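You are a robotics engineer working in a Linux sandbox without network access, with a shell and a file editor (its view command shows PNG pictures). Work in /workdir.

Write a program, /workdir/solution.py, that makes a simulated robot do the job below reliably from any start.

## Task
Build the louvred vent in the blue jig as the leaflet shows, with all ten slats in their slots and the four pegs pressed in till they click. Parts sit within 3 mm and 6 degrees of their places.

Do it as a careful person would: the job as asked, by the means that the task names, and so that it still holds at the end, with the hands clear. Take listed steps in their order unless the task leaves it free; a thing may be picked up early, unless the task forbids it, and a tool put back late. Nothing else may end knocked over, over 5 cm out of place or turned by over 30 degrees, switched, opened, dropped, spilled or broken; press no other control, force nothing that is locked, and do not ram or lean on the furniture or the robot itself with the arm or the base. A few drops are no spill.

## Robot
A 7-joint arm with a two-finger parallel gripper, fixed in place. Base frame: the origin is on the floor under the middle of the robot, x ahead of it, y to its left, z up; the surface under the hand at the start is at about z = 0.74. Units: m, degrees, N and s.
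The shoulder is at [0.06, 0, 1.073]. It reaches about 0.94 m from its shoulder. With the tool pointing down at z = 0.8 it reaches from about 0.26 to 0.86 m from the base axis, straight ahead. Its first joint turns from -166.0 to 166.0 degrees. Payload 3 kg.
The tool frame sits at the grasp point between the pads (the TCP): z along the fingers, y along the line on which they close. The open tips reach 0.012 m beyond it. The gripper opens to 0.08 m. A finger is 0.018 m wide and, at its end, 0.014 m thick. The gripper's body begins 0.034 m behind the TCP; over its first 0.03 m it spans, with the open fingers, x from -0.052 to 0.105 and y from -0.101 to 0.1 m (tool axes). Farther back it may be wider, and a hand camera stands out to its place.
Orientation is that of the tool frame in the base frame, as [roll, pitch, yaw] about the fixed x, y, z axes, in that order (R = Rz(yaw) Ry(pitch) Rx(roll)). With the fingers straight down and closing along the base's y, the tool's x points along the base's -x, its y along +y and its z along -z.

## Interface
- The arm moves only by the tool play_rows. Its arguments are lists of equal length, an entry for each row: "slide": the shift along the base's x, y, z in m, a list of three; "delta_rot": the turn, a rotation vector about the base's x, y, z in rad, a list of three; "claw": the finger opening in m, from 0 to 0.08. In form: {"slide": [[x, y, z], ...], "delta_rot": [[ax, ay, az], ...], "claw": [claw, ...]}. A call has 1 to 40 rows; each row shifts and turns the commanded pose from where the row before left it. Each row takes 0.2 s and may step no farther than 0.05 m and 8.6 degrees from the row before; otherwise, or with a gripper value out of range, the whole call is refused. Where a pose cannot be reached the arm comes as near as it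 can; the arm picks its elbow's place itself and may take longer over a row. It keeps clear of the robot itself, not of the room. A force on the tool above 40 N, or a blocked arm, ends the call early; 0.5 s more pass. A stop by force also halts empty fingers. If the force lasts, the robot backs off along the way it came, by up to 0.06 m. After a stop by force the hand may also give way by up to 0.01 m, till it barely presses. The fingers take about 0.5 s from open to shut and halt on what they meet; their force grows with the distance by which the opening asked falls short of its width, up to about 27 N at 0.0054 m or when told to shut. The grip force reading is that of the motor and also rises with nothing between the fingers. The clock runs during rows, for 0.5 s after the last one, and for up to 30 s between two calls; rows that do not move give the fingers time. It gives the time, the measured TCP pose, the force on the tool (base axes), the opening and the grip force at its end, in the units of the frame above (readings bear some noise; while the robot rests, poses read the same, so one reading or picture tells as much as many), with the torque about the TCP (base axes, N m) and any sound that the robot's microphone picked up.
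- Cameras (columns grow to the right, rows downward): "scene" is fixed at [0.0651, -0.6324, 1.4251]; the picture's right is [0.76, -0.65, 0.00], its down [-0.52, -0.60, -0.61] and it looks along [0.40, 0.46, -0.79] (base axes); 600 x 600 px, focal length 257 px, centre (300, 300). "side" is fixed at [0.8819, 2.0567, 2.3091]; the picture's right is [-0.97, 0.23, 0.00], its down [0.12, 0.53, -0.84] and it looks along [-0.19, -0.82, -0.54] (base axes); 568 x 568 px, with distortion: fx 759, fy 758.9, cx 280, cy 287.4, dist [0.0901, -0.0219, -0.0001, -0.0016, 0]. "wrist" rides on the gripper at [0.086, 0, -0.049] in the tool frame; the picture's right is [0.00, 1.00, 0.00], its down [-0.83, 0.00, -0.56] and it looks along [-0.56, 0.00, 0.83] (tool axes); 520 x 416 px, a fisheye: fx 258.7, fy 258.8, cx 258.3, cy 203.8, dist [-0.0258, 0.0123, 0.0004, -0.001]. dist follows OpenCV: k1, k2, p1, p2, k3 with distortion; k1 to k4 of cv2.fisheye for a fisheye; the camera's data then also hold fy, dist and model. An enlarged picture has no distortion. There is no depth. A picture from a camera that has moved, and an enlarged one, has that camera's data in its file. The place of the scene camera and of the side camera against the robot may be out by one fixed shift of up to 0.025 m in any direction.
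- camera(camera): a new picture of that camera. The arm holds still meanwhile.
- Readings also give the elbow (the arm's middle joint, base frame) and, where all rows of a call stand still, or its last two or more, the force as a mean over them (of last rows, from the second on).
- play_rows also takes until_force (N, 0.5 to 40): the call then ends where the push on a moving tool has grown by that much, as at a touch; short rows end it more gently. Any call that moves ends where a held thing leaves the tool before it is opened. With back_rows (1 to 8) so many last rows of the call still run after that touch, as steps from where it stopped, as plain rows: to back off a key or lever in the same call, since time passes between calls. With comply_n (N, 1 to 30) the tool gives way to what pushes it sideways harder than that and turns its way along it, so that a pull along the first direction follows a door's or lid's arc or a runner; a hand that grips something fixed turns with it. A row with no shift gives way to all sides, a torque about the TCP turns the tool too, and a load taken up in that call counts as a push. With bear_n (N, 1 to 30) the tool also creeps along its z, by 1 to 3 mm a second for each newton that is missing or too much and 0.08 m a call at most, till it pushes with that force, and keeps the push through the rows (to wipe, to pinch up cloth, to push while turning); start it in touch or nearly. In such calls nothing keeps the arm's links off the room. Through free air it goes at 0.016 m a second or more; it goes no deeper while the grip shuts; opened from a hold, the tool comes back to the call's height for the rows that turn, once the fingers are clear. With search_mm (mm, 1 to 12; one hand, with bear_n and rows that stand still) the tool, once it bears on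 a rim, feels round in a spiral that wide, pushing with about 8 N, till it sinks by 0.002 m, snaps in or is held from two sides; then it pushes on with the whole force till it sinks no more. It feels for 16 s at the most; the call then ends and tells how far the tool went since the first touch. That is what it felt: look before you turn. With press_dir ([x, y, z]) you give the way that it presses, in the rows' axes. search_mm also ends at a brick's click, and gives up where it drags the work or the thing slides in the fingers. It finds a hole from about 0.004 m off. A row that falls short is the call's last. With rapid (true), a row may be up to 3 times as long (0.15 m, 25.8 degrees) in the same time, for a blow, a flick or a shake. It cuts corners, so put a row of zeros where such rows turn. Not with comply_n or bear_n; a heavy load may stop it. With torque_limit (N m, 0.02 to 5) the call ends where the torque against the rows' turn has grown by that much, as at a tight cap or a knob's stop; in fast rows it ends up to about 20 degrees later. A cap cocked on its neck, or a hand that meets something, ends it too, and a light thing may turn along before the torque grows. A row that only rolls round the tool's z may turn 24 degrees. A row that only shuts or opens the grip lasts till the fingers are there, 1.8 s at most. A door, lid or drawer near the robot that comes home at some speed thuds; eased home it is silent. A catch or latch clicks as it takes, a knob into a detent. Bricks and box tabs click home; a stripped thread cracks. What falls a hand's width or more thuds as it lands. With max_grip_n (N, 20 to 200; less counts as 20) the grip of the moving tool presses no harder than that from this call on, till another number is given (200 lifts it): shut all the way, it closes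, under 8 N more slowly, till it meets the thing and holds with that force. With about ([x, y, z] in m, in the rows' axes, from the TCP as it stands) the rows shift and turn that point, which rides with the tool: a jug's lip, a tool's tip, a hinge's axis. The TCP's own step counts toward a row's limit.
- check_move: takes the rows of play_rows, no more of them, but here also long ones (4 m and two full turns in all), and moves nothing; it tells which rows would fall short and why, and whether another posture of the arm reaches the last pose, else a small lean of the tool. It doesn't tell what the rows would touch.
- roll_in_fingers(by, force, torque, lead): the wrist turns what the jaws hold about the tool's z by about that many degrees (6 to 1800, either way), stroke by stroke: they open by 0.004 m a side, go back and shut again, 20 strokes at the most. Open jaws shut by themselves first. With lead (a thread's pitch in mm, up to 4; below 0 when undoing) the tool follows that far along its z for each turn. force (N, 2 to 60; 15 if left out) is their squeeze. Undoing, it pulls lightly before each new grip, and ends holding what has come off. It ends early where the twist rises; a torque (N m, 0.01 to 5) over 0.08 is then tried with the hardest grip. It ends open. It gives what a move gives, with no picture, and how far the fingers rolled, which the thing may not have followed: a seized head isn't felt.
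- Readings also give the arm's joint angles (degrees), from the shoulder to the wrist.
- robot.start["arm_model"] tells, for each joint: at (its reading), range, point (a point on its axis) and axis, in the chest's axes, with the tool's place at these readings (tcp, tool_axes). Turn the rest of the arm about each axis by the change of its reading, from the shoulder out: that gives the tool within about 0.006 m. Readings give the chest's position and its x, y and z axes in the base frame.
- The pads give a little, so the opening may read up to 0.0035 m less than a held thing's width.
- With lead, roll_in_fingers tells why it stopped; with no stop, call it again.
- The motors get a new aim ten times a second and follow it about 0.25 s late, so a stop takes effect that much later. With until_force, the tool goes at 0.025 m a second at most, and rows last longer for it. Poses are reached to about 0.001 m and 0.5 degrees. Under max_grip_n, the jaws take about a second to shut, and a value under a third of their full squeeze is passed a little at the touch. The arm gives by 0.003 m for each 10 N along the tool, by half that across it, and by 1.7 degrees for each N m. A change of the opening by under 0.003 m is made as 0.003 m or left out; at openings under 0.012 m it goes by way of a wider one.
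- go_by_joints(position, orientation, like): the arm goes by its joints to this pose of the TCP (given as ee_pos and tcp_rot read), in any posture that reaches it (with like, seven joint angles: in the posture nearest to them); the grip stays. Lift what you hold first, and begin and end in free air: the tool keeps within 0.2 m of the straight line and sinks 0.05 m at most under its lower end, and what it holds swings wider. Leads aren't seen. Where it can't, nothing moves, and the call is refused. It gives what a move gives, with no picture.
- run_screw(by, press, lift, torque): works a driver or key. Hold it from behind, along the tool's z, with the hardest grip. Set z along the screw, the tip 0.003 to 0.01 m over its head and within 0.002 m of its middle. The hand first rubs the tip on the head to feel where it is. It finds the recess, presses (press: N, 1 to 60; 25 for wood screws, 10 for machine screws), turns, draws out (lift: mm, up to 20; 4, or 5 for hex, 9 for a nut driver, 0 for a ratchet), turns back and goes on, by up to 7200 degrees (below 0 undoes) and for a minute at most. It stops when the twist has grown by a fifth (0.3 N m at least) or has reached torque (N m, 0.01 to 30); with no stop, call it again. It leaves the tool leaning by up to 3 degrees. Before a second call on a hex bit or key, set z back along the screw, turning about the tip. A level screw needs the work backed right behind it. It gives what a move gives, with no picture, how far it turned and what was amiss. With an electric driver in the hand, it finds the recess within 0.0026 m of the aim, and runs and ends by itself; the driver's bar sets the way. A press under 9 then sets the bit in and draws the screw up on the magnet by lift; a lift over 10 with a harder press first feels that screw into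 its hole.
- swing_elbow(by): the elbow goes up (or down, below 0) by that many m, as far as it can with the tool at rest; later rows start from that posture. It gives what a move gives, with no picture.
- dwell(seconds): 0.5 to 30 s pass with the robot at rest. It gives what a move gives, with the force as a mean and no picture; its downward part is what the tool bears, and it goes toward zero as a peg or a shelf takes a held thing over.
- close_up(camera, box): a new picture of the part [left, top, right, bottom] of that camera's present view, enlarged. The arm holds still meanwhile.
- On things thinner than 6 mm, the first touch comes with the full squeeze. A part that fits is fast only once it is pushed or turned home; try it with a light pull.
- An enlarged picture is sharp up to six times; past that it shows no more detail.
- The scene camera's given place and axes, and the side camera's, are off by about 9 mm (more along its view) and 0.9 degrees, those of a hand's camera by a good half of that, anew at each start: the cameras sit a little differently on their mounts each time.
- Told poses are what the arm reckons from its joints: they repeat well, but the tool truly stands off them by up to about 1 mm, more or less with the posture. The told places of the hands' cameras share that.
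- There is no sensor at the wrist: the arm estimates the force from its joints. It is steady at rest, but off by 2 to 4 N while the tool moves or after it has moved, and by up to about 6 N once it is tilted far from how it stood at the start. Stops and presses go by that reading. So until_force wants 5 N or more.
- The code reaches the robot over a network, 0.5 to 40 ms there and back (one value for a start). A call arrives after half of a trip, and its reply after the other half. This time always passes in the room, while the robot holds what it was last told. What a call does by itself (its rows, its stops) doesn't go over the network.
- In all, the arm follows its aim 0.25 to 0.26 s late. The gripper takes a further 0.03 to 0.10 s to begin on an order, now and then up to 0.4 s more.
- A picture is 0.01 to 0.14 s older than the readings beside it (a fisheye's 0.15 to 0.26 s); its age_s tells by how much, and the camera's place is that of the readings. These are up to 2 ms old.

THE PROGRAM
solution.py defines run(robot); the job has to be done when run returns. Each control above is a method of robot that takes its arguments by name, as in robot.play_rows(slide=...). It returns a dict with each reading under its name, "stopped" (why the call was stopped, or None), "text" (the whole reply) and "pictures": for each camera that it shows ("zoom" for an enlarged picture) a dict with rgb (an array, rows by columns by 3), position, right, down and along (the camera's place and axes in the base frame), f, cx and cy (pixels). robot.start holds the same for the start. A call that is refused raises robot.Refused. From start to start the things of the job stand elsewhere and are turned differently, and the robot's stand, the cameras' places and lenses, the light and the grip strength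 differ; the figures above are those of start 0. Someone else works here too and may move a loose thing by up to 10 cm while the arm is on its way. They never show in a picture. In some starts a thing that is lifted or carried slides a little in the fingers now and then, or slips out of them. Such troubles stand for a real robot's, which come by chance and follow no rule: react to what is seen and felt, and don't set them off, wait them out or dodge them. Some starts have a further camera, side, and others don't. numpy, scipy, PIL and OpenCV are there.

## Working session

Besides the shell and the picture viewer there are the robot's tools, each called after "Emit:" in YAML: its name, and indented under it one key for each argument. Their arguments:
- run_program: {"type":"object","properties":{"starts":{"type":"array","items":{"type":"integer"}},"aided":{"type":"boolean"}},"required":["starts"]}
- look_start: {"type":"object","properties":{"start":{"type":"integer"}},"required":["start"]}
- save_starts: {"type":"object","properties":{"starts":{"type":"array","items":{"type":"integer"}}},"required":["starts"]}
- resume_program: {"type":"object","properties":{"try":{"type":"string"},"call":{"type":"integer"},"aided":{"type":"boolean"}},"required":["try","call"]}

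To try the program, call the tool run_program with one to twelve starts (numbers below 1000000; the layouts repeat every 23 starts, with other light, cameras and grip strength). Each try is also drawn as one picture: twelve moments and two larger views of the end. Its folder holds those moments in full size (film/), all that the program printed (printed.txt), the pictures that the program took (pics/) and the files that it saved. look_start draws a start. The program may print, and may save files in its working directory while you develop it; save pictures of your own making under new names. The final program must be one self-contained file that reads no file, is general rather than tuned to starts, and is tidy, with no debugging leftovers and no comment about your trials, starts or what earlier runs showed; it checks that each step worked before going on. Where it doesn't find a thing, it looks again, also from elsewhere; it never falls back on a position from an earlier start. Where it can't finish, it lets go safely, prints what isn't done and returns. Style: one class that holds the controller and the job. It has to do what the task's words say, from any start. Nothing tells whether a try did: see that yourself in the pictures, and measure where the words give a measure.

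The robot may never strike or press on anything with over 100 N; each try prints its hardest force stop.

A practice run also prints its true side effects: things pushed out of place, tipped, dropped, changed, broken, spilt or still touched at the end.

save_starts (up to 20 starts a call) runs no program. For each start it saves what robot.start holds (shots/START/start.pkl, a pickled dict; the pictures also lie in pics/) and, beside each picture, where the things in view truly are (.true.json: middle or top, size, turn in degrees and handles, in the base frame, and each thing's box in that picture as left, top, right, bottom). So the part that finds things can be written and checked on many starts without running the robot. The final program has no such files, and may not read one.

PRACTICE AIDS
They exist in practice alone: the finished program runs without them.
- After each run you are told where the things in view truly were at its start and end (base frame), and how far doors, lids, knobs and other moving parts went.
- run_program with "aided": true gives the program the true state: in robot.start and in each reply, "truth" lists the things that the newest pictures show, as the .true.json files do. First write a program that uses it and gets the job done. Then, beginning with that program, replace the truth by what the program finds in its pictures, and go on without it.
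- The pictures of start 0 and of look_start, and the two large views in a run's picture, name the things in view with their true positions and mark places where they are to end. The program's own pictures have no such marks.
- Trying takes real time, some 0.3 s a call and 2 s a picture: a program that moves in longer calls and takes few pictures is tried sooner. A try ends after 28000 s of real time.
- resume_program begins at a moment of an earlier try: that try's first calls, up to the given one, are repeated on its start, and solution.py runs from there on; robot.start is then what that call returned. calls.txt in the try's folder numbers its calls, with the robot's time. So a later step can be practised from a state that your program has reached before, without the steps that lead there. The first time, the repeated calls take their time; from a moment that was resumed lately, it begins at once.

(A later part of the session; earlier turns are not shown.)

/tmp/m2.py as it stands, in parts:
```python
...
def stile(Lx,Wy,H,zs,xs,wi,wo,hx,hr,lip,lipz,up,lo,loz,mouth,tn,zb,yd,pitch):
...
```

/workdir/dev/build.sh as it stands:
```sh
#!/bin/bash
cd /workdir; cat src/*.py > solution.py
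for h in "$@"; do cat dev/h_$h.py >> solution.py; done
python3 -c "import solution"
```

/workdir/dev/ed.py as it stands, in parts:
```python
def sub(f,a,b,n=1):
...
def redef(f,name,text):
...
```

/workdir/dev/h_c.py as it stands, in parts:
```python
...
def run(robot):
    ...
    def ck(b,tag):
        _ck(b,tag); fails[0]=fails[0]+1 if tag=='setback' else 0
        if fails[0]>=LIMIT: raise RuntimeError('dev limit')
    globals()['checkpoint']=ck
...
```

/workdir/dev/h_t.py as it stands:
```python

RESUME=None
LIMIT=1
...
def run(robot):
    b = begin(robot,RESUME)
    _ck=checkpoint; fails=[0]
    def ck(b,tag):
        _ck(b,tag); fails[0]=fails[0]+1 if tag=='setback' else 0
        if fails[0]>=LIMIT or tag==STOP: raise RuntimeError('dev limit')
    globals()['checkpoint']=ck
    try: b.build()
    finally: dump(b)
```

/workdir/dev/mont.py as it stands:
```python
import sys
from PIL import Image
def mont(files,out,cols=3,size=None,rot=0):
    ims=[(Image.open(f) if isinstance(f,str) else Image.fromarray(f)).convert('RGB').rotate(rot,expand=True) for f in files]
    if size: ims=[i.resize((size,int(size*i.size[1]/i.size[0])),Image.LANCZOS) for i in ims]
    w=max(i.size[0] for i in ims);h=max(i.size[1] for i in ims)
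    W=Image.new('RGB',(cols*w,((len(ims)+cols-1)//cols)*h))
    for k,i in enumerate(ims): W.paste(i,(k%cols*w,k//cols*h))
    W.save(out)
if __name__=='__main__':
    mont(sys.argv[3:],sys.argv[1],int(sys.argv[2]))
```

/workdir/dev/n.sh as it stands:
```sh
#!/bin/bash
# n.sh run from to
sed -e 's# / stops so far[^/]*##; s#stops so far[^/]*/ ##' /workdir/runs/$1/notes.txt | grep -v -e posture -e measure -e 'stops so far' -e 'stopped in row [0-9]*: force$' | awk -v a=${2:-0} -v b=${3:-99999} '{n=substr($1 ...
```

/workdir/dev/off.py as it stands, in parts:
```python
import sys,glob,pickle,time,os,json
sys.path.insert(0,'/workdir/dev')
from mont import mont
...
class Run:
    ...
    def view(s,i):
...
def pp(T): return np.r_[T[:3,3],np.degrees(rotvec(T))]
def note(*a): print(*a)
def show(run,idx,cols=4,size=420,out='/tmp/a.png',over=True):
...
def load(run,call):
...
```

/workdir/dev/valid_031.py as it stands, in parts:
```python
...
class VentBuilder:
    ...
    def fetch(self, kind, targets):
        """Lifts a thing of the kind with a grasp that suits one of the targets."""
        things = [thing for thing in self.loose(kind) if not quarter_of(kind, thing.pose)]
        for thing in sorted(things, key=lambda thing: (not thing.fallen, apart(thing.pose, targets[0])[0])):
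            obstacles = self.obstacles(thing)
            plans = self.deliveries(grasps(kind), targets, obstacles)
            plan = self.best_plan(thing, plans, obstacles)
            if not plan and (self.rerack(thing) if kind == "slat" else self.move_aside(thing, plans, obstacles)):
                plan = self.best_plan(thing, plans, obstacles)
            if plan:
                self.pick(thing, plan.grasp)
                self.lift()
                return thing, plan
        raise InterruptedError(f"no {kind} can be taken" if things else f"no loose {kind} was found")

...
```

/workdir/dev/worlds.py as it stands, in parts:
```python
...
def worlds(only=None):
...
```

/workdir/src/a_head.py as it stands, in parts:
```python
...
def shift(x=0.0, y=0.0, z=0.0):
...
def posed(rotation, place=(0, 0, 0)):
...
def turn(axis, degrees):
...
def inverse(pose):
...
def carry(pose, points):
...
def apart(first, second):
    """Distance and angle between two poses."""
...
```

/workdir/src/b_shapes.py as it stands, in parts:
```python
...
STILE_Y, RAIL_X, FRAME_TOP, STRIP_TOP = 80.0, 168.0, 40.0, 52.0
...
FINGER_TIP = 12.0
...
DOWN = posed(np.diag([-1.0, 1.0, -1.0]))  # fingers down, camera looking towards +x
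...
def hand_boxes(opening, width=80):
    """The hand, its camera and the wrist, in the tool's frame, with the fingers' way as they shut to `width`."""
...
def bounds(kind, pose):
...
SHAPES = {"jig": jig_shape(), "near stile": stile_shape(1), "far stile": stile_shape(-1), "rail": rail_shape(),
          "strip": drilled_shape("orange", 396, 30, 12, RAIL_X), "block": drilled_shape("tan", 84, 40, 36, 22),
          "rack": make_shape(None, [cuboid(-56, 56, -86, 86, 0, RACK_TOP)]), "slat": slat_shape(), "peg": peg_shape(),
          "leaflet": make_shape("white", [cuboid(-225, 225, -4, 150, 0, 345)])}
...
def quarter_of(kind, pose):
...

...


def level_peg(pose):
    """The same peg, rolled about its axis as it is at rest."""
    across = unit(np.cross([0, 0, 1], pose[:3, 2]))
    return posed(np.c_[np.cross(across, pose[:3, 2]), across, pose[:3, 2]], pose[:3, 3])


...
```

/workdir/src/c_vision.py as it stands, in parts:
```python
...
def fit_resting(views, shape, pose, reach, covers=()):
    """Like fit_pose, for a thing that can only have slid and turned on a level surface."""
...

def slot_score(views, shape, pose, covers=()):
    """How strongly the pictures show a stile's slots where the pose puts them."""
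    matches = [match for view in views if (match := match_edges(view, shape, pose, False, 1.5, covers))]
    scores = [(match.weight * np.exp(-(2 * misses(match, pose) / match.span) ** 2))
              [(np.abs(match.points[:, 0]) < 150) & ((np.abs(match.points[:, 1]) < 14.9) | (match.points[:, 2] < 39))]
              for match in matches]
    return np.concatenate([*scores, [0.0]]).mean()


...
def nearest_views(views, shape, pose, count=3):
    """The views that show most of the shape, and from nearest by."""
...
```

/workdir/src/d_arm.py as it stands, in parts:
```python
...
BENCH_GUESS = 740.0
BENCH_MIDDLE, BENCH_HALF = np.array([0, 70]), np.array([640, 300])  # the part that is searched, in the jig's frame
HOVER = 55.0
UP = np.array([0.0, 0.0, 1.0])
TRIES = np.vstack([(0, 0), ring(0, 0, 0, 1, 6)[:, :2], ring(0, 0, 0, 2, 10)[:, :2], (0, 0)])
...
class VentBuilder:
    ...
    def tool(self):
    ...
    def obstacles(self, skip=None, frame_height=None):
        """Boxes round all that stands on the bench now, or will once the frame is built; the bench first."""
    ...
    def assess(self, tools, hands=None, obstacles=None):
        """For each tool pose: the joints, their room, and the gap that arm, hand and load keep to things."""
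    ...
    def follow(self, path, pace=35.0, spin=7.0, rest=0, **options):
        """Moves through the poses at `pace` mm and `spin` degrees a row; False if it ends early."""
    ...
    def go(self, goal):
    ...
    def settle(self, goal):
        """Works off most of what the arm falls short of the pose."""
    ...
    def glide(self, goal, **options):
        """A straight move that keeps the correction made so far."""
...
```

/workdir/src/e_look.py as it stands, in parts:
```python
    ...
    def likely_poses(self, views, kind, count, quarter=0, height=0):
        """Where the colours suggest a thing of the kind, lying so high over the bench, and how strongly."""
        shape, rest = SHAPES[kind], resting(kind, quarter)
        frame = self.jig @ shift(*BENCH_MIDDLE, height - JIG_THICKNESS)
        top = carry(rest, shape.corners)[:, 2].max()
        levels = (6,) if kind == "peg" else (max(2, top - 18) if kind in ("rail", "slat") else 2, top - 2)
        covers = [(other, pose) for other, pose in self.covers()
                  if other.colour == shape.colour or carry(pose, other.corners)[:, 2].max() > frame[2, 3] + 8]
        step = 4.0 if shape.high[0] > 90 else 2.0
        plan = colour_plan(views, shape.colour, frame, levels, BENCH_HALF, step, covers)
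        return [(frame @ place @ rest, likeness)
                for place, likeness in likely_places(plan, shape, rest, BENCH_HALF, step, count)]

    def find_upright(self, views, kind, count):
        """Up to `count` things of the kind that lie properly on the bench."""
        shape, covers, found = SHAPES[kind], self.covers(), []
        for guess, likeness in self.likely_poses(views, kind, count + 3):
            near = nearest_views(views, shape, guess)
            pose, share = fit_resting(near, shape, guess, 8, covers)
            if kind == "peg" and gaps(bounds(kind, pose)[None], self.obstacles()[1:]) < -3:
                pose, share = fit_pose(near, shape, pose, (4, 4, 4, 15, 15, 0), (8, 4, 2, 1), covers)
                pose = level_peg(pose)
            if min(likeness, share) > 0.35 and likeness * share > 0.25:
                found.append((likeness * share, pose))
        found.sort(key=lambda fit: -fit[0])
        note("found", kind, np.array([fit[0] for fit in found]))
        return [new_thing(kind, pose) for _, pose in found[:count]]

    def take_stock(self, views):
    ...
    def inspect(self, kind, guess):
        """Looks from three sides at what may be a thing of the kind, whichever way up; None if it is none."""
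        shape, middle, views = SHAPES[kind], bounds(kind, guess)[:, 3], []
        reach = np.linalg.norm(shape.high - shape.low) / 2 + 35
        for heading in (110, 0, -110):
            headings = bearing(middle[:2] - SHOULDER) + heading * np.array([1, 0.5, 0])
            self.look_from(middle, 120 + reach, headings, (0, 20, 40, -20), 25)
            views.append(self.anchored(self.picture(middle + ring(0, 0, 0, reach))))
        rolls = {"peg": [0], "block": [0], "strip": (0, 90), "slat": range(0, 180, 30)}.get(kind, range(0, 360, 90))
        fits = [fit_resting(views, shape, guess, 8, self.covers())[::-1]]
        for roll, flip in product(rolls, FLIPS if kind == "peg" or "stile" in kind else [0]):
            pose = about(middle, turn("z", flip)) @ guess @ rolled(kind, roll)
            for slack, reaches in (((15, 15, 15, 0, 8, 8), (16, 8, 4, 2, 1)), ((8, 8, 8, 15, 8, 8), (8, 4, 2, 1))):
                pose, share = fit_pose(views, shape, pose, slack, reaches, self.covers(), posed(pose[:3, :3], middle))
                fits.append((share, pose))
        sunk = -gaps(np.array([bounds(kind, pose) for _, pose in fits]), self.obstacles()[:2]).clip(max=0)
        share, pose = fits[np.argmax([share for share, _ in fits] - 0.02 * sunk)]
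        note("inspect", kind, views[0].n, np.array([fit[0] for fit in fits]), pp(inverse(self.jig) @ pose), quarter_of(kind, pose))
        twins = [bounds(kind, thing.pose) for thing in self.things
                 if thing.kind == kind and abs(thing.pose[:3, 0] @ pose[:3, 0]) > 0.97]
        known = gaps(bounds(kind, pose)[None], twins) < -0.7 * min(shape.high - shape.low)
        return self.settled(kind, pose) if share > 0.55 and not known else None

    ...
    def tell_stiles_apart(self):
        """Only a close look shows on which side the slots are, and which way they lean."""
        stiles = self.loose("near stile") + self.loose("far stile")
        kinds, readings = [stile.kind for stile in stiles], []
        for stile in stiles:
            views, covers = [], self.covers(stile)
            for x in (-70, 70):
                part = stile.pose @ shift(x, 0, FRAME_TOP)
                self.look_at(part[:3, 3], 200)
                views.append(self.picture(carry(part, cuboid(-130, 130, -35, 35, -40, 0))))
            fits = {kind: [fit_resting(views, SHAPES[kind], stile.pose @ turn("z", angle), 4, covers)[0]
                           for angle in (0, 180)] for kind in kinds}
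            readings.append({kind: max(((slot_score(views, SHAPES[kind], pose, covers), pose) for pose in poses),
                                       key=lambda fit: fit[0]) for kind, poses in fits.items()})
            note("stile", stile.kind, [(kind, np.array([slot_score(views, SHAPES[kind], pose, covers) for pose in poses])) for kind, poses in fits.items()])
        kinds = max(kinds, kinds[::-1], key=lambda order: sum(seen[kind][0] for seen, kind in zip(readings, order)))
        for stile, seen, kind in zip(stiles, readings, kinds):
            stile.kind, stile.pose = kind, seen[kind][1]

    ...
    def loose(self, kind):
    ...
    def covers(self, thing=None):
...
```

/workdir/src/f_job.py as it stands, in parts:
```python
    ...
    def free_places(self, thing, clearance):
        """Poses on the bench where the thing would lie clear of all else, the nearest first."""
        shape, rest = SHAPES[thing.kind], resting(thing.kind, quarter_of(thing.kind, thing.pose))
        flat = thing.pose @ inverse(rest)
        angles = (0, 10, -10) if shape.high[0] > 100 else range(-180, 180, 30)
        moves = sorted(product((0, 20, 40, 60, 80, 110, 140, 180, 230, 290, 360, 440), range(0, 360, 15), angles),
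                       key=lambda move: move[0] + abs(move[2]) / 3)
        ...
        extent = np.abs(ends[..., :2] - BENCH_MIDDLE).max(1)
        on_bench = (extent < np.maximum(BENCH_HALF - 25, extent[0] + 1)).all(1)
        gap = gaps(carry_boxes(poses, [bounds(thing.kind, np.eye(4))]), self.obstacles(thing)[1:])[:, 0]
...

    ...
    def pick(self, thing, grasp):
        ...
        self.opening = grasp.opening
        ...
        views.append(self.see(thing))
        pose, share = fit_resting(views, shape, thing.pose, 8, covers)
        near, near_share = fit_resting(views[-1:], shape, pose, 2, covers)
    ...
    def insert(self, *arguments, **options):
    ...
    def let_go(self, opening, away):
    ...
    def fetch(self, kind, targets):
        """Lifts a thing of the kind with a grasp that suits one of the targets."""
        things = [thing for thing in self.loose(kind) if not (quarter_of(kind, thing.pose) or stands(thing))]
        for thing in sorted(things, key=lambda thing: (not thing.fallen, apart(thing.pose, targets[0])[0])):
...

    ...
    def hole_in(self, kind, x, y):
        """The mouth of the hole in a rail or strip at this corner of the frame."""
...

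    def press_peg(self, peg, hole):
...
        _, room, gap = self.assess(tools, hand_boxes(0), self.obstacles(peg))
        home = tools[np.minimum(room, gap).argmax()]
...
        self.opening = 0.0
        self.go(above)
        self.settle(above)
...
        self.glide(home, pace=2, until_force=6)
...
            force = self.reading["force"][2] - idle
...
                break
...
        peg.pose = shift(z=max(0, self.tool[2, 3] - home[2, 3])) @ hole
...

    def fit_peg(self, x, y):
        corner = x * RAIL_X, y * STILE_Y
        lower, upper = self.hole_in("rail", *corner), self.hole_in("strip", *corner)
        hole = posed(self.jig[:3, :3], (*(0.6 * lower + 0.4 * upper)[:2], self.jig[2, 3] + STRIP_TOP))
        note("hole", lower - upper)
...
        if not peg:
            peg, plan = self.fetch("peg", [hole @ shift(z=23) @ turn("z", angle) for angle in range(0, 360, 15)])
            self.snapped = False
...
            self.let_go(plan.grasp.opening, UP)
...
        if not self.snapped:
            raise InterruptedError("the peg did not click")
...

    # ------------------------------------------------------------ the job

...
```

```bash
cd /workdir
cat > /tmp/e.py <<'E'
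import sys; sys.path.insert(0,'/workdir/dev')
from ed import *
redef('f','press_peg','''
    def press_peg(self, peg, hole):
        """Presses slowly on the peg's head till it clicks. The hand keeps over the hole, and rocks a peg that binds."""
        tools = [hole @ shift(z=SHAPES["peg"].high[2] + FINGER_TIP) @ turn("z", 30 * k) @ DOWN for k in range(12)]
        _, room, gap = self.assess(tools, hand_boxes(0), self.obstacles(peg))
        home = tools[np.minimum(room, gap).argmax()]
        above = shift(z=50) @ home
        self.opening = 0.0
        self.go(above)
        self.settle(above)
        idle, asides = self.reading["force"][2], list(1.2 * TRIES)
        self.glide(home, pace=2, until_force=6)
        for _ in range(70):
            force = self.reading["force"][2] - idle
            asides = asides[int(force > 27):]
            if not asides or (self.snapped and force > 18):
                break
            drift = (self.tool - home)[:2, 3] - asides[0]
            self.follow([shift(*-0.8 * drift.clip(-2, 2), np.clip((force - 32) / 5, -3, 1)) @ self.aim], pace=1)
        note("  pressed", self.snapped, self.tool[:3, 3] - home[:3, 3], force, len(asides))
        peg.pose = shift(z=max(0, self.tool[2, 3] - home[2, 3])) @ hole
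        self.follow([above], pace=8)
''')
redef('f','fit_peg','''
    def fit_peg(self, x, y):
        corner = x * RAIL_X, y * STILE_Y
        lower, upper = self.hole_in("rail", *corner), self.hole_in("strip", *corner)
        hole = posed(self.jig[:3, :3], (*(0.6 * lower + 0.4 * upper)[:2], self.jig[2, 3] + STRIP_TOP))
        note("hole", lower - upper)
        peg = next((peg for peg in self.loose("peg") if stands(peg) and apart(peg.pose, hole)[0] < 45), None)
        if not peg:
            peg, plan = self.fetch("peg", [hole @ shift(z=23) @ turn("z", angle) for angle in range(0, 360, 15)])
            self.snapped = False
            self.insert(plan.target, -26 * UP, 7.0, 1.6 * TRIES, 7)
            self.let_go(plan.grasp.opening, UP)
        self.press_peg(peg, shift(*(lower - hole[:3, 3])[:2]) @ hole)
        if not self.snapped:
            raise InterruptedError("the peg did not click")
        peg.built, peg.fallen, self.snapped = True, False, False
''')
sub('b','def level_peg(','''def stands(thing):
    """Whether it is a peg that stands in a hole."""
    return thing.kind == "peg" and thing.pose[2, 2] > 0.9


def level_peg(''')
sub('f','if not quarter_of(kind, thing.pose)]','if not (quarter_of(kind, thing.pose) or stands(thing))]')
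s=open('/workdir/dev/h_t.py').read()
s=s.replace("LIMIT=3","LIMIT=3\nSTOP=None").replace("if fails[0]>=LIMIT:","if fails[0]>=LIMIT or tag==STOP:")
open('/workdir/dev/h_t.py','w').write(s)
E
python3 /tmp/e.py; sed -i "s/^STOP=.*/STOP='far stile'/; s/^LIMIT=.*/LIMIT=1/" dev/h_t.py; bash dev/build.sh log t; rm -f notes.txt
```

```text
(no output)
```

Emit:
run_program:
  starts: [36]
  aided: true

```text
start 36: the program ran to its end; ended at 429 s after 264 calls; force stops 0; side effects: none; picture: runs/033_start36/film.png
truly, at the start (base frame, m): near louvre stile middle [0.508, 0.044, 0.76], turned 180.0 degrees; dovetailed rail middle [0.543, 0.179, 0.76], turned -7.0 degrees; cover strip middle [0.329, -0.216, 0.746], turned -86.0 degrees; louvre slat middle [0.341, 0.251, 0.77], turned 0.0 degrees; louvre slat middle [0.373, 0.242, 0.77], turned 0.0 degrees; louvre slat middle [0.405, 0.233, 0.77], turned 0.0 degrees; louvre slat middle [0.436, 0.224, 0.77], turned 0.0 degrees; louvre slat middle [0.468, 0.214, 0.77], turned 0.0 degrees; far louvre stile middle [0.701, -0.46, 0.76], turned 2.0 degrees; dovetailed rail middle [0.552, -0.654, 0.76], turned 3.0 degrees; cover strip middle [0.673, -0.199, 0.746], turned -92.0 degrees; louvre slat middle [0.349, -0.629, 0.77], turned 0.0 degrees; louvre slat middle [0.379, -0.642, 0.77], turned 0.0 degrees; louvre slat middle [0.41, -0.654, 0.77], turned 0.0 degrees; louvre slat middle [0.44, -0.667, 0.77], turned 0.0 degrees; louvre slat middle [0.471, -0.679, 0.77], turned 0.0 degrees
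truly, at the end (base frame, m): near louvre stile middle [0.508, 0.044, 0.76], turned 180.0 degrees; dovetailed rail middle [0.543, 0.179, 0.76], turned -7.0 degrees; cover strip middle [0.329, -0.216, 0.746], turned -86.0 degrees; louvre slat middle [0.341, 0.251, 0.77], turned 0.0 degrees; louvre slat middle [0.373, 0.242, 0.77], turned 0.0 degrees; louvre slat middle [0.405, 0.233, 0.77], turned 0.0 degrees; louvre slat middle [0.436, 0.224, 0.77], turned 0.0 degrees; louvre slat middle [0.468, 0.214, 0.77], turned 0.0 degrees; far louvre stile middle [0.701, -0.46, 0.76], turned 2.0 degrees; dovetailed rail middle [0.552, -0.654, 0.76], turned 3.0 degrees; cover strip middle [0.673, -0.199, 0.746], turned -92.0 degrees; louvre slat middle [0.349, -0.629, 0.77], turned 0.0 degrees; louvre slat middle [0.379, -0.642, 0.77], turned 0.0 degrees; louvre slat middle [0.41, -0.654, 0.77], turned 0.0 degrees; louvre slat middle [0.44, -0.667, 0.77], turned 0.0 degrees; louvre slat middle [0.471, -0.679, 0.77], turned 0.0 degrees
Setback: the far stile did not go into its place.
Stopped, because dev limit. Not done: far stile, near stile, left rail, right rail, slat 1, slat 2, slat 3, slat 4, slat 5, slat 6, slat 7, slat 8, slat 9, slat 10, near cover strip, far cover strip, peg 1, peg 2, peg 3, peg 4.
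```

```bash
cd /workdir && bash dev/n.sh 033_start36 125 | grep -v drift; bash dev/n.sh 021_start13 100 220 | grep -A8 'pick far'
```

```text
[125]   down (0, 0) 0.29 (0.32 0.32) [0.8, 0.3, 6.5] [0.26, 0.14, -0.12]
[131]   relocated 35 0.97 (0.06 0.19 0.61 -0.03 0 0)
[135] stile near stile [('near stile', array([0.24, 0.66])), ('far stile', array([0.39, 0.26]))]
[140] stile far stile [('near stile', array([0.21, 0.21])), ('far stile', array([0.2 , 0.19]))]
[145] pick far stile 41 share 0.71 0.72 (-6.12 -0.11 -0 0 0 -0.01) 46 (-40 0 38 0 0 0)
[151]   grip 29.8 (0.8 0.39 0.49 -0.01 -0.12 0.1) [-0.3, 2.4, 5.7]
[156]   in hand 43 (0 -0 0) 0.76 0.76
[156]   TRUE-BIG far stile (32.9 0.43 -0.11) 0 (41)
[161]   down (0 0) 8.24 (8.08 8.08) [1.0, 0.7, 4.4] [0.22, 0.31, -0.08]
[165]   down (1.2 0) 8.24 (8.22 8.22) [-0.2, 1.9, 2.6] [-0.22, 0.11, -0.13]
[169]   down (0.6 1.04) 8.04 (8.17 8.17) [0.0, 0.4, 1.6] [0.32, 0.17, -0.2]
[175]   down (-0.6 1.04) 8.24 (8.37 8.37) [-2.6, 0.2, 2.6] [0.08, 0.0, -0.07]
[181]   down (-1.2 0) 8.04 (8.03 8.03) [-0.3, -0.4, 4.6] [0.18, 0.04, -0.12]
[187]   down (-0.6 -1.04) 7.84 (7.75 7.75) [0.3, 0.6, 3.1] [0.13, 0.0, -0.12]
[193]   down (0.6 -1.04) 7.83 (7.75 7.75) [-0.7, 2.1, 3.4] [-0.12, -0.06, -0.19]
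[196]   down (2.4 0) 7.83 (7.82 7.82) [0.1, 1.3, 3.1] [0.0, -0.03, -0.21]
[202]   down (1.94 1.41) 7.94 (7.85 7.85) [-1.2, 1.2, 5.3] [0.0, -0.06, -0.26]
[208]   down (0.74 2.28) 10.04 (9.88 9.88) [-3.3, 0.9, 5.6] [0.12, 0.09, -0.34]
[212]   down (-0.74 2.28) 10.74 (10.87 10.87) [-3.8, 1.4, 4.0] [0.13, 0.04, -0.5]
[217]   down (-1.94 1.41) 7.84 (8.11 8.11) [-4.0, 1.8, 5.4] [0.0, 0.1, -0.5]
[223]   down (-2.4 0) 8.14 (8.05 8.05) [-0.3, 0.6, 1.8] [-0.01, 0.08, -0.37]
[228]   down (-1.94 -1.41) 7.74 (7.58 7.58) [1.5, -0.1, 2.5] [0.1, 0.32, -0.16]
[234]   down (-0.74 -2.28) 9.23 (9.51 9.51) [1.8, -0.3, 2.3] [0.18, 0.33, -0.28]
[237]   down (0.74 -2.28) 7.43 (7.14 7.14) [-0.1, 0.8, 3.5] [-0.11, 0.13, -0.22]
[243]   down (1.94 -1.41) 7.43 (7.42 7.42) [0.3, -0.1, 2.1] [0.42, -0.13, -0.01]
[249]   down (0 0) 7.34 (7.4 7.4) [-1.1, 0.2, 3.6] [0.15, -0.04, -0.2]
[250] SETBACK the far stile did not go into its place
[251] CHECKPOINT setback 251 t 406.9
[255]   in hand 44 (0 -2 0) 0.38 0.26
[255]   TRUE-BIG far stile (32.57 -0.03 -0.93) 2 (57)
[260]   down (0 0) -1.0 (-0.7 -0.7) [0.2, -1.0, 2.2] [0.16, -0.13, -0.23]
[138] pick far stile 41 share 0.36 0.38 (1.63 -0.2 0 0 0 -0.12) 46 (0 0 38 0 0 180)
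[138] SETBACK the far stile is no longer where it was
[139] CHECKPOINT setback 139 t 227.9
[165] stile near stile [('near stile', array([0.66, 0.2 ])), ('far stile', array([0.19, 0.34]))]
[169] stile far stile [('near stile', array([0.23, 0.37])), ('far stile', array([0.57, 0.18]))]
[173] pick far stile 57 share 0.94 0.92 (0.07 0.19 -0 -0 0 0.12) 46 (0 0 38 0 0 0)
[180]   grip 29.8 (-0.46 -0.34 -0.17 -0.49 0.48 0.49) [1.2, -1.1, -0.2]
[184]    drift (6 27 -27 126 24 32 51) (-22 24 0 126 0 31 68)
[185]   in hand 59 (0 0 0.4) 0.02 29.8
[185]   true far stile (-0.65 -0.4 0.02) 0 (40)
[190]   down (0 0) -0.01 [0.0, 1.1, 0.7]
[196]   placed 60 0.94 (0.54 0.01 0.31 -0.01 0.05 0.08) (0.56 0.31 0.49)
[197] CHECKPOINT far stile 197 t 328.2
[201] stile near stile [('near stile', array([0.65, 0.22]))]
```

```bash
cd /workdir && cat > /tmp/v.py <<'E'
exec(open('/workdir/dev/off.py').read())
show('033_start36',[38,39,40,41],cols=4,size=400)
E
python3 /tmp/v.py; bash dev/n.sh 033_start36 0 124 | grep found
```

```text
[50] found near stile (0.6 0.38 0.29)
[50] found far stile (0.44 0.32 0.27)
[50] found strip (0.88 0.62)
[50] found rail (0.78 0.74)
[50] found slat (0.81 0.74 0.73 0.7 0.69 0.69 0.67 0.67 0.58 0.5)
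[50] found block (0.74 0.64)
[50] found peg (0.52 0.43 0.42 0.4)
```

View /tmp/a.png

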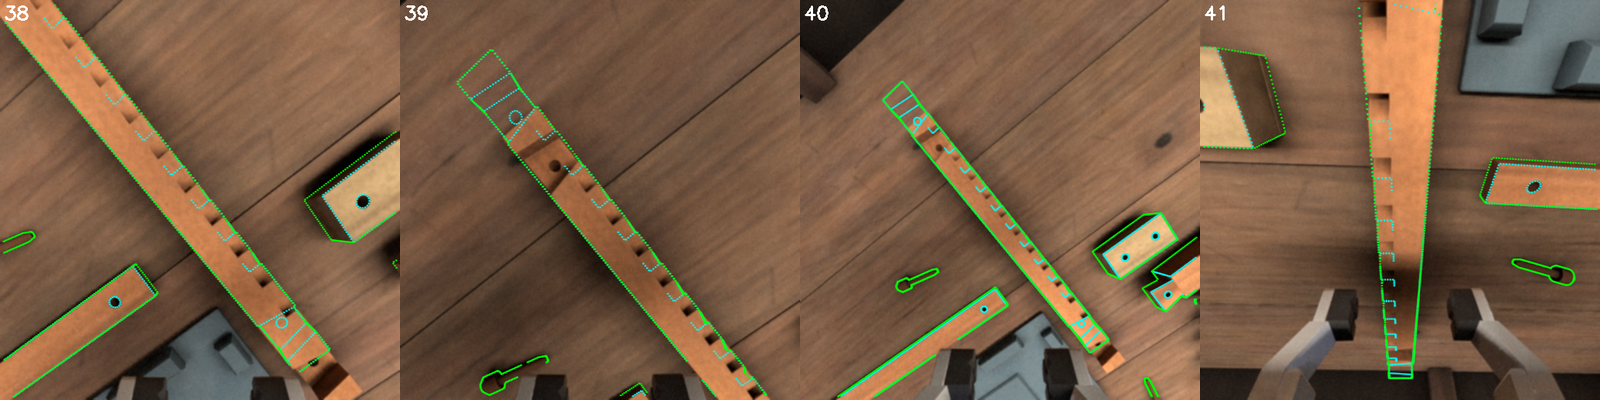

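```bash
cd /workdir; cat dev/worlds.py | head -40; cat dev/plansim.py; cat > /tmp/w.py <<'E'
exec(open('/workdir/dev/off.py').read())
W=pickle.load(open('/workdir/dev/worlds.pkl','rb'))
for k,d in sorted(W.items()):
    P=np.vstack([carry(inverse(d['jig'])@t.pose,SHAPES[t.kind].corners) for t in d['things'] if t.kind!='leaflet'])
    L=[pp(inverse(d['jig'])@t.pose).round() for t in d['things'] if t.kind=='leaflet']
    print(k,pp(d['jig']).round(),P.min(0)[:2].round(),P.max(0)[:2].round(),L)
E
python3 /tmp/w.py
```

```text
exec(open('/workdir/dev/off.py').read())
def worlds(only=None):
    f='/workdir/dev/worlds.pkl'
    if not os.path.exists(f):
        W={}
        for s,d in [(0,'010_start0')]+[(s,f'016_start{s}') for s in (2,4,6,8,9,10)]:
            ck=min(glob.glob('/workdir/runs/'+d+'/ck_*.pkl'),key=lambda f:int(f.split('_')[-1][:-4])); W[s]=pickle.load(open(ck,'rb'))
        for s in (1,3,5,7,11,12):
            r=Run(f'009_start{s}'); b=r.b
            views=[r.view(i) for i in range(len(r.log)-10,len(r.log))]
            b.fixtures = [box(b.jig, c.min(0), c.max(0)) for c in SHAPES["jig"].solids]; b.find_leaflet(views); b.take_stock(views)
            W[s]={k:v for k,v in b.__dict__.items() if k not in('robot','reading','start')}; W[s]['start']=r.d['start']
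        pickle.dump(W,open(f,'wb'))
    W=pickle.load(open(f,'rb'))
    for s in sorted(W):
        if only and s not in only: continue
        d=W[s]; b=VentBuilder(Item(start={**d['start'],'pictures':{'wrist':d['lens']}})); b.__dict__.update(d); b.held=None; yield s,b
def rel(b,T,kind): T=inverse(b.jig)@T@inverse(resting(kind)); return '(%d,%d,%d)'%(*T[:2,3],bearing(T[:3,0]))
def plan_picture(b,name):
    im=np.full((330,660,3),255,np.uint8); J=inverse(b.jig)
    P=lambda p:(carry(J,p)[...,:2]*(.5,-.5)+(330,200)).astype(np.int32)
    for o in b.obstacles()[1:]:
        c=np.array([o[:,3]+o[:,:3]@(o[:,4]*s) for s in product((1,-1),repeat=3)])
        cv2.polylines(im,[cv2.convexHull(P(c))],True,(255,0,0) if abs(o[:,4].max()-30)<.1 else (0,0,0),1)
    for t in b.loose('peg'): cv2.circle(im,tuple(int(v) for v in P(carry(t.pose,(0,0,8)))),4,(255,0,0),-1)
    for r in (260,860): cv2.polylines(im,[P(ring(0,0,740,r,200))],True,(0,160,255),1)
    cv2.putText(im,str(name),(5,25),0,.8,(0,0,0),2); return im
exec(open('/workdir/dev/worlds.py').read())
for name,b in worlds([int(a) for a in sys.argv[1:]]):
    t0=time.time(); out=[]; J=b.jig
    def rel(T,kind): T=inverse(J)@T@inverse(resting(kind)); return '(%d,%d,%d)'%(*T[:2,3],bearing(T[:3,0]))
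    def aside(t,plans,later):
        p=b.plan_move(t,plans,later); out.append(f"{k}:{t.kind}{rel(t.pose,t.kind)}->"+(f"{rel(p.target,t.kind)}w{p.grasp.width:.0f}{'' if p.grasp.lifts else 'drag'}" if p else 'X'))
        if p: t.pose=p.target
        return p
    b.move_aside=aside
    both=lambda T:[T,T@turn('z',180)]
    steps=[('far stile',[J@shift(0,80)]),('near stile',[J@shift(0,-80)])]+[('rail',both(J@shift(x*168)@turn('z',90))) for x in (-1,1)]
    steps+=[('slat',both(J@shift(x,0,20)@turn('z',90)@turn('x',40)@shift(0,-.5,16.2)@turn('x',-10)@shift(z=18))) for x in SLOT_X]
    steps+=[('strip',both(J@shift(0,y*80,40))) for y in (-1,1)]+[('peg',[J@shift(x*168,y*80,75)@turn('z',a) for a in range(0,360,15)]) for x in (-1,1) for y in (-1,1)]
    for k,(kind,targets) in enumerate(steps):
        if k in (0,1,2,4,14): b.make_room()
        t=min(b.loose(kind),key=lambda t:apart(t.pose,targets[0])[0]); ob=b.obstacles(t)
        plans=b.deliveries(grasps(kind),targets,ob); p=b.best_plan(t,plans,ob)
        if not p and aside(t,plans,ob): p=b.best_plan(t,plans,ob)
        if not p: out.append(f'FAIL {k} {kind} {len(plans)}')
        t.pose=targets[0]@shift(z={'slat':0,'peg':-23}.get(kind,0)); t.built=True
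        if kind=='slat': t.pose=b.slot(k-4)
    print(name,round(time.time()-t0),*out)
0 [ 444. -210.  749.   -0.   -0.  -90.] [-544. -194.] [497. 303.] [array([-287.,  276.,   -9.,  -25.,   -1.,    3.])]
1 [464. 378. 749.  -0.  -0. -45.] [-549. -210.] [587. 249.] [array([-353.,  260.,   -9.,  -25.,    1.,   -4.])]
2 [ 495. -110.  749.    0.   -0.  -90.] [-536. -192.] [558. 265.] [array([-318.,  307.,   -9.,  -25.,    1.,   -4.])]
3 [499. 272. 749.   0.  -0. -45.] [-527. -202.] [545. 267.] [array([-234.,  297.,   -9.,  -25.,   -0.,    0.])]
4 [ 445. -110.  749.   -0.   -0.  -90.] [-538. -209.] [591. 279.] [array([-349.,  251.,   -9.,  -25.,   -0.,    1.])]
5 [ 495. -160.  749.    0.   -0.  -90.] [-536. -206.] [518. 223.] [array([-247.,  274.,   -9.,  -25.,    0.,   -1.])]
6 [ 495. -110.  749.    0.   -0.  -90.] [-535. -205.] [543. 259.] [array([-235.,  319.,   -9.,  -25.,    0.,   -2.])]
7 [ 445. -110.  749.    0.    0.  -90.] [-543. -199.] [496. 242.] [array([-306.,  312.,   -9.,  -25.,    1.,   -3.])]
8 [ 495. -160.  749.   -0.   -0.  -90.] [-540. -210.] [559. 296.] [array([-198.,  286.,   -9.,  -25.,    0.,   -1.])]
9 [ 496. -110.  749.    0.   -0.  -90.] [-509. -204.] [535. 263.] [array([-239.,  307.,   -9.,  -25.,   -0.,    0.])]
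10 [495. -60. 749.  -0.   0. -90.] [-541. -194.] [601. 282.] [array([-333.,  301.,   -9.,  -25.,    1.,   -5.])]
11 [463. 308. 749.   0.  -0. -45.] [-544. -210.] [533. 261.] [array([-284.,  287.,   -9.,  -25.,   -0.,    1.])]
12 [495. -60. 749.   0.  -0. -90.] [-555. -210.] [514. 345.] [array([-294.,  296.,   -9.,  -25.,    0.,   -2.])]
```

```bash
cd /workdir && cat > /tmp/e.py <<'E'
import sys; sys.path.insert(0,'/workdir/dev')
from ed import *
sub('d','''BENCH_MIDDLE, BENCH_HALF = np.array([0, 70]), np.array([640, 300])  # the part that is searched, in the jig's frame''',
'''BENCH_MIDDLE, BENCH_HALF = np.array([0, 70]), np.array([640, 300])  # in the jig's frame
SEARCH_MIDDLE, SEARCH_HALF = np.array([0, 110]), np.array([660, 360])''')
sub('e','shift(*BENCH_MIDDLE, height','shift(*SEARCH_MIDDLE, height')
sub('e','BENCH_HALF','SEARCH_HALF',0)
sub('c','def slot_score(','''def fit_lengthwise(views, shape, pose, covers=()):
    """Like fit_resting, for a thing that may lie far off along its length, which only its ends show."""
    pose, share = fit_resting(views, shape, pose, 8, covers)
    if shape.high[0] < 90 or share < 0.3:
        return pose, share
    fits = [fit_resting(views, shape, pose @ shift(x), 8, covers) for x in (-45, -30, -15, 15, 30, 45)]
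    return max([(pose, share), *fits], key=lambda fit: fit[1])


def slot_score(''')
E
python3 /tmp/e.py; cat > /tmp/v.py <<'E'
exec(open('/workdir/dev/off.py').read())
r=Run('033_start36'); b=r.b
b.things=r.log[38]['things']; t=[t for t in b.things if t.kind=='far stile'][0]
for idx in ([38,39],[40],[40,41]):
  V=[r.view(i) for i in idx]
  for kind,fl in product(('far stile','near stile'),(0,180)):
    t0=time.time()
    F=[fit_resting(V,SHAPES[kind],t.pose@shift(x)@turn('z',fl),8,b.covers(t)) for x in range(-60,46,15)]
    print(idx,kind,fl,' '.join(f'{(inverse(t.pose)@p)[0,3]:.0f}:{s:.2f}' for p,s in F),round(time.time()-t0,1))
print([l['call'] for l in r.log[:28]])
E
python3 /tmp/v.py
```

```text
[38, 39] far stile 0 -66:0.60 -43:0.93 -40:0.74 -15:0.72 -7:0.59 13:0.70 22:0.57 41:0.69 0.5
[38, 39] far stile 180 -55:0.67 -43:0.71 -25:0.58 -8:0.56 7:0.57 22:0.56 38:0.54 51:0.54 0.5
[38, 39] near stile 0 -64:0.60 -46:0.68 -39:0.67 -21:0.58 -3:0.58 9:0.57 26:0.57 40:0.55 0.6
[38, 39] near stile 180 -54:0.68 -43:0.87 -24:0.58 -10:0.62 6:0.62 20:0.59 38:0.59 49:0.54 0.5
[40] far stile 0 -62:0.72 -43:0.98 -38:0.84 -15:0.73 1:0.68 13:0.71 30:0.65 46:0.62 0.3
[40] far stile 180 -58:0.76 -43:0.87 -27:0.72 -8:0.66 4:0.68 21:0.65 37:0.62 49:0.62 0.3
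[40] near stile 0 -62:0.73 -43:0.85 -34:0.74 -14:0.69 1:0.68 14:0.67 30:0.64 46:0.62 0.3
[40] near stile 180 -56:0.77 -43:0.95 -27:0.73 -9:0.71 6:0.71 19:0.69 39:0.66 47:0.62 0.3
[40, 41] far stile 0 -66:0.72 -43:0.97 -43:0.98 -15:0.76 -1:0.67 13:0.72 31:0.61 44:0.62 0.6
[40, 41] far stile 180 -57:0.69 -43:0.77 -27:0.67 -11:0.61 5:0.60 21:0.61 31:0.56 46:0.55 0.6
[40, 41] near stile 0 -64:0.70 -43:0.82 -41:0.77 -17:0.67 1:0.67 14:0.65 30:0.60 44:0.59 0.6
[40, 41] near stile 180 -56:0.70 -43:0.86 -26:0.66 -11:0.67 6:0.65 17:0.65 34:0.58 45:0.59 0.6
[1, 3, 5, 8, 10, 12, 15, 17, 19, 21, 23, 25, 27, 29, 31, 33, 36, 38, 40, 42, 44, 46, 48, 50, 53, 63, 68, 78]
```

```bash
cd /workdir && cat > /tmp/e.py <<'E'
import sys; sys.path.insert(0,'/workdir/dev')
from ed import *
sub('c','if shape.high[0] < 90 or share < 0.3:','if shape.high[0] < 60 or share < 0.3:')
sub('c','for x in (-45, -30, -15, 15, 30, 45)]','for x in range(-48, 49, 8) if x]')
sub('e','''            fits = {kind: [fit_resting(views, SHAPES[kind], stile.pose @ turn("z", angle), 4, covers)[0]''',
'''            fits = {kind: [fit_lengthwise(views, SHAPES[kind], stile.pose @ turn("z", angle), covers)[0]''')
sub('e','pose, share = fit_resting(near, shape, guess, 8, covers)','pose, share = fit_lengthwise(near, shape, guess, covers)')
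sub('f','pose, share = fit_resting(views, shape, thing.pose, 8, covers)','pose, share = fit_lengthwise(views, shape, thing.pose, covers)')
sub('e','''                fits.append((share, pose))
''','''                fits += [(share, pose), fit_lengthwise(views, shape, pose, self.covers())[::-1]]
                pose = fits[-1][1]
''')
sub('e',"np.array([fit[0] for fit in fits]), pp","np.array([fit[0] for fit in fits[::4]]), share, pp")
E
python3 /tmp/e.py; cat > /tmp/v.py <<'E'
exec(open('/workdir/dev/off.py').read())
r=Run('033_start36'); b=r.b
V=[r.view(i) for i in range(14,24)]
b.things=[t for t in b.things if t.kind=='leaflet']
t0=time.time(); b.take_stock(V); print(time.time()-t0)
for t in b.things: print(t.kind,bounds(t.kind,t.pose)[:,3].round())
E
python3 /tmp/v.py; for s in 5 18 19 8 4; do echo == $s; grep -e DROP -e SETB -e inspect -e 'roll over' -e 'CHECKPOINT setb' runs/030_start$s/notes.txt | cut -c1-200 | tail -9; done
```

```text
found near stile [0.29]
found far stile []
found strip [0.85 0.47]
found rail [0.3]
found slat []
found block []
found peg []
posture 0 [-34.6  22.8  -4.3 114.6   7.7  39.2 -44.5] [-36.07  53.19  -0.    53.16  -0.03  73.65 -38.27]
== 5
[150] DROP far stile 6 23
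[152] SETBACK the far stile slipped out of the fingers
[153] CHECKPOINT setback 153 t 285.3
[182] inspect far stile 53 (0.3 0.45 0.47 0.38 0.42 0.34 0.74 0.34 0.63 0.41 0.43 0.43 0.47 0.45 0.75 0.35 0.76) (150.22 79.32 31.78 -64.26 112.95 -75.96) 3
[182] SETBACK there is no way to roll the far stile over
[183] CHECKPOINT setback 183 t 349.5
[205] SETBACK there is no way to roll the far stile over
[206] CHECKPOINT setback 206 t 389.5
== 18
[280] CHECKPOINT setback 280 t 530.7
[311] inspect near stile 102 (0.39 0.31 0.36 0.42 0.43 0.41 0.46 0.33 0.52 0.46 0.48 0.4 0.39 0.42 0.4 0.4 0.45) (-75.53 -70.53 18.76 -21.69 -113.93 116.39) 3
[318] inspect near stile 105 (0.36 0.41 0.4 0.4 0.42 0.31 0.44 0.29 0.44 0.42 0.43 0.44 0.44 0.34 0.46 0.38 0.46) (-93.05 -113.07 38.43 -98.7 14.72 -20.18) 3
[325] inspect near stile 108 (0.31 0.62 0.61 0.52 0.52 0.47 0.45 0.51 0.52 0.59 0.59 0.64 0.67 0.48 0.56 0.57 0.55) (-84.52 -118.58 10.64 -88.82 17.28 -16.92) 3
[332] inspect strip 111 (0.94 0.94 0.94 0.43 0.39) (65.25 -185.3 -8.8 0 -0 175.71) 0
[332] SETBACK there is no way to roll the near stile over
[333] CHECKPOINT setback 333 t 673.2
[357] SETBACK there is no way to roll the near stile over
[358] CHECKPOINT setback 358 t 715.4
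== 19
[158] DROP far stile 10 23
[160] SETBACK the far stile slipped out of the fingers
[161] CHECKPOINT setback 161 t 311.8
[192] inspect far stile 53 (0.38 0.42 0.43 0.39 0.4 0.65 0.65 0.67 0.66 0.4 0.4 0.44 0.43 0.86 0.86 0.7 0.7) (84.7 138.99 19.44 -87.74 -23.19 23.77) 3
[192] SETBACK there is no way to roll the far stile over
[193] CHECKPOINT setback 193 t 380.0
[215] SETBACK there is no way to roll the far stile over
[216] CHECKPOINT setback 216 t 421.0
== 8
[345] DROP rail 6 40
[347] SETBACK the rail slipped out of the fingers
[348] CHECKPOINT setback 348 t 677.5
[376] inspect rail 109 (0.36 0.36 0.36 0.53 0.52 0.42 0.41 0.75 0.75) (420.7 36.41 10.19 -82 -46.5 45.69) 3
[385] inspect peg 112 (0.9 0.9 0.9 0.39 0.38) (274.53 50.58 -0.85 -109.64 19.54 121.77) 0
[385] SETBACK there is no way to roll the rail over
[386] CHECKPOINT setback 386 t 768.0
[409] SETBACK there is no way to roll the rail over
[410] CHECKPOINT setback 410 t 816.7
== 4
[518] SETBACK the slat slipped out of the fingers
[519] CHECKPOINT setback 519 t 909.8
[548] inspect slat 144 (0.52 0.58 0.79 0.55 0.53 0.3 0.29 0.29 0.29 0.28 0.32 0.42 0.55) (379.33 -58.73 19 1.61 0.15 1.05) 0
[684] SETBACK the arm did not get where it was to go
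[685] CHECKPOINT setback 685 t 1190.6
[717] SETBACK the arm did not get where it was to go
[718] CHECKPOINT setback 718 t 1262.8
[749] SETBACK the arm did not get where it was to go
[750] CHECKPOINT setback 750 t 1330.1Traceback (most recent call last):
  File "/tmp/v.py", line 5, in <module>
    t0=time.time(); b.take_stock(V); print(time.time()-t0)
                    ~~~~~~~~~~~~^^^
  File "<string>", line 1121, in take_stock
  File "<string>", line 1178, in find_missing
  File "<string>", line 1172, in search
  File "<string>", line 1144, in inspect
  File "<string>", line 977, in look_from
  File "<string>", line 977, in <genexpr>
  File "<string>", line 890, in travel
  File "<string>", line 882, in take_posture
AttributeError: 'types.SimpleNamespace' object has no attribute 'Refused'
```

```bash
cd /workdir && grep -n -e SEARCH_ -e BENCH_HALF -e BENCH_MID src/*.py | cut -c1-170; cat > /tmp/v.py <<'E'
exec(open('/workdir/dev/off.py').read())
r=Run('033_start36'); b=r.b
print(len(r.files),len(r.log))
V=[r.view(i) for i in range(14,24)]
b.things=[t for t in b.things if t.kind=='leaflet']
for k in ('rail','slat'):
  for p,l in b.likely_poses(V,k,4):
    n=nearest_views(V,SHAPES[k],p)
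    print(k,pp(p).round(),l,fit_resting(n,SHAPES[k],p,8)[1],fit_lengthwise(n,SHAPES[k],p)[1])
E
python3 /tmp/v.py
```

```text
src/d_arm.py:4:BENCH_MIDDLE, BENCH_HALF = np.array([0, 70]), np.array([640, 300])  # in the jig's frame
src/d_arm.py:5:SEARCH_MIDDLE, SEARCH_HALF = np.array([0, 110]), np.array([660, 360])
src/e_look.py:151:        frame = self.jig @ shift(*SEARCH_MIDDLE, height - JIG_THICKNESS)
src/e_look.py:157:        plan = colour_plan(views, shape.colour, frame, levels, SEARCH_HALF, step, covers)
src/e_look.py:159:                for place, likeness in likely_places(plan, shape, rest, SEARCH_HALF, step, count)]
src/f_job.py:32:        extent = np.abs(ends[..., :2] - BENCH_MIDDLE).max(1)
src/f_job.py:33:        on_bench = (extent < np.maximum(BENCH_HALF - 25, extent[0] + 1)).all(1)
45 45
rail [ 661. -126.  740.   -0.    0.  -90.] 0.66435486 0.2857142857142857 0.2857142857142857
rail [ 653. -262.  740.   -0.    0.  -90.] 0.64189667 0.3181818181818182 0.37943262411347517
rail [ 333. -142.  740.   -0.    0.  -90.] 0.6393114 0.35313531353135313 0.36925795053003535
rail [ 345. -302.  740.   -0.    0.  -90.] 0.61246324 0.2535575679172057 0.2535575679172057
```

```bash
cd /workdir && cat > /tmp/v.py <<'E'
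exec(open('/workdir/dev/off.py').read())
r=Run('033_start36'); b=r.b
print([os.path.basename(f) for f in r.files[10:26]])
show(r,range(14,24),cols=5,size=300,over=False)
print([pp(inverse(b.jig)@t.pose) for t in b.things if t.kind=='leaflet'])
E
python3 /tmp/v.py
```

```text
['028_zoom.png', '031_zoom.png', '033_zoom.png', '036_zoom.png', '039_zoom.png', '041_zoom.png', '045_zoom.png', '047_zoom.png', '050_zoom.png', '052_zoom.png', '055_zoom.png', '057_zoom.png', '060_zoom.png', '062_zoom.png', '066_zoom.png', '078_zoom.png']
[array([-325.  ,  280.  ,   -8.8 ,  -24.98,   -1.07,    4.84])]
```

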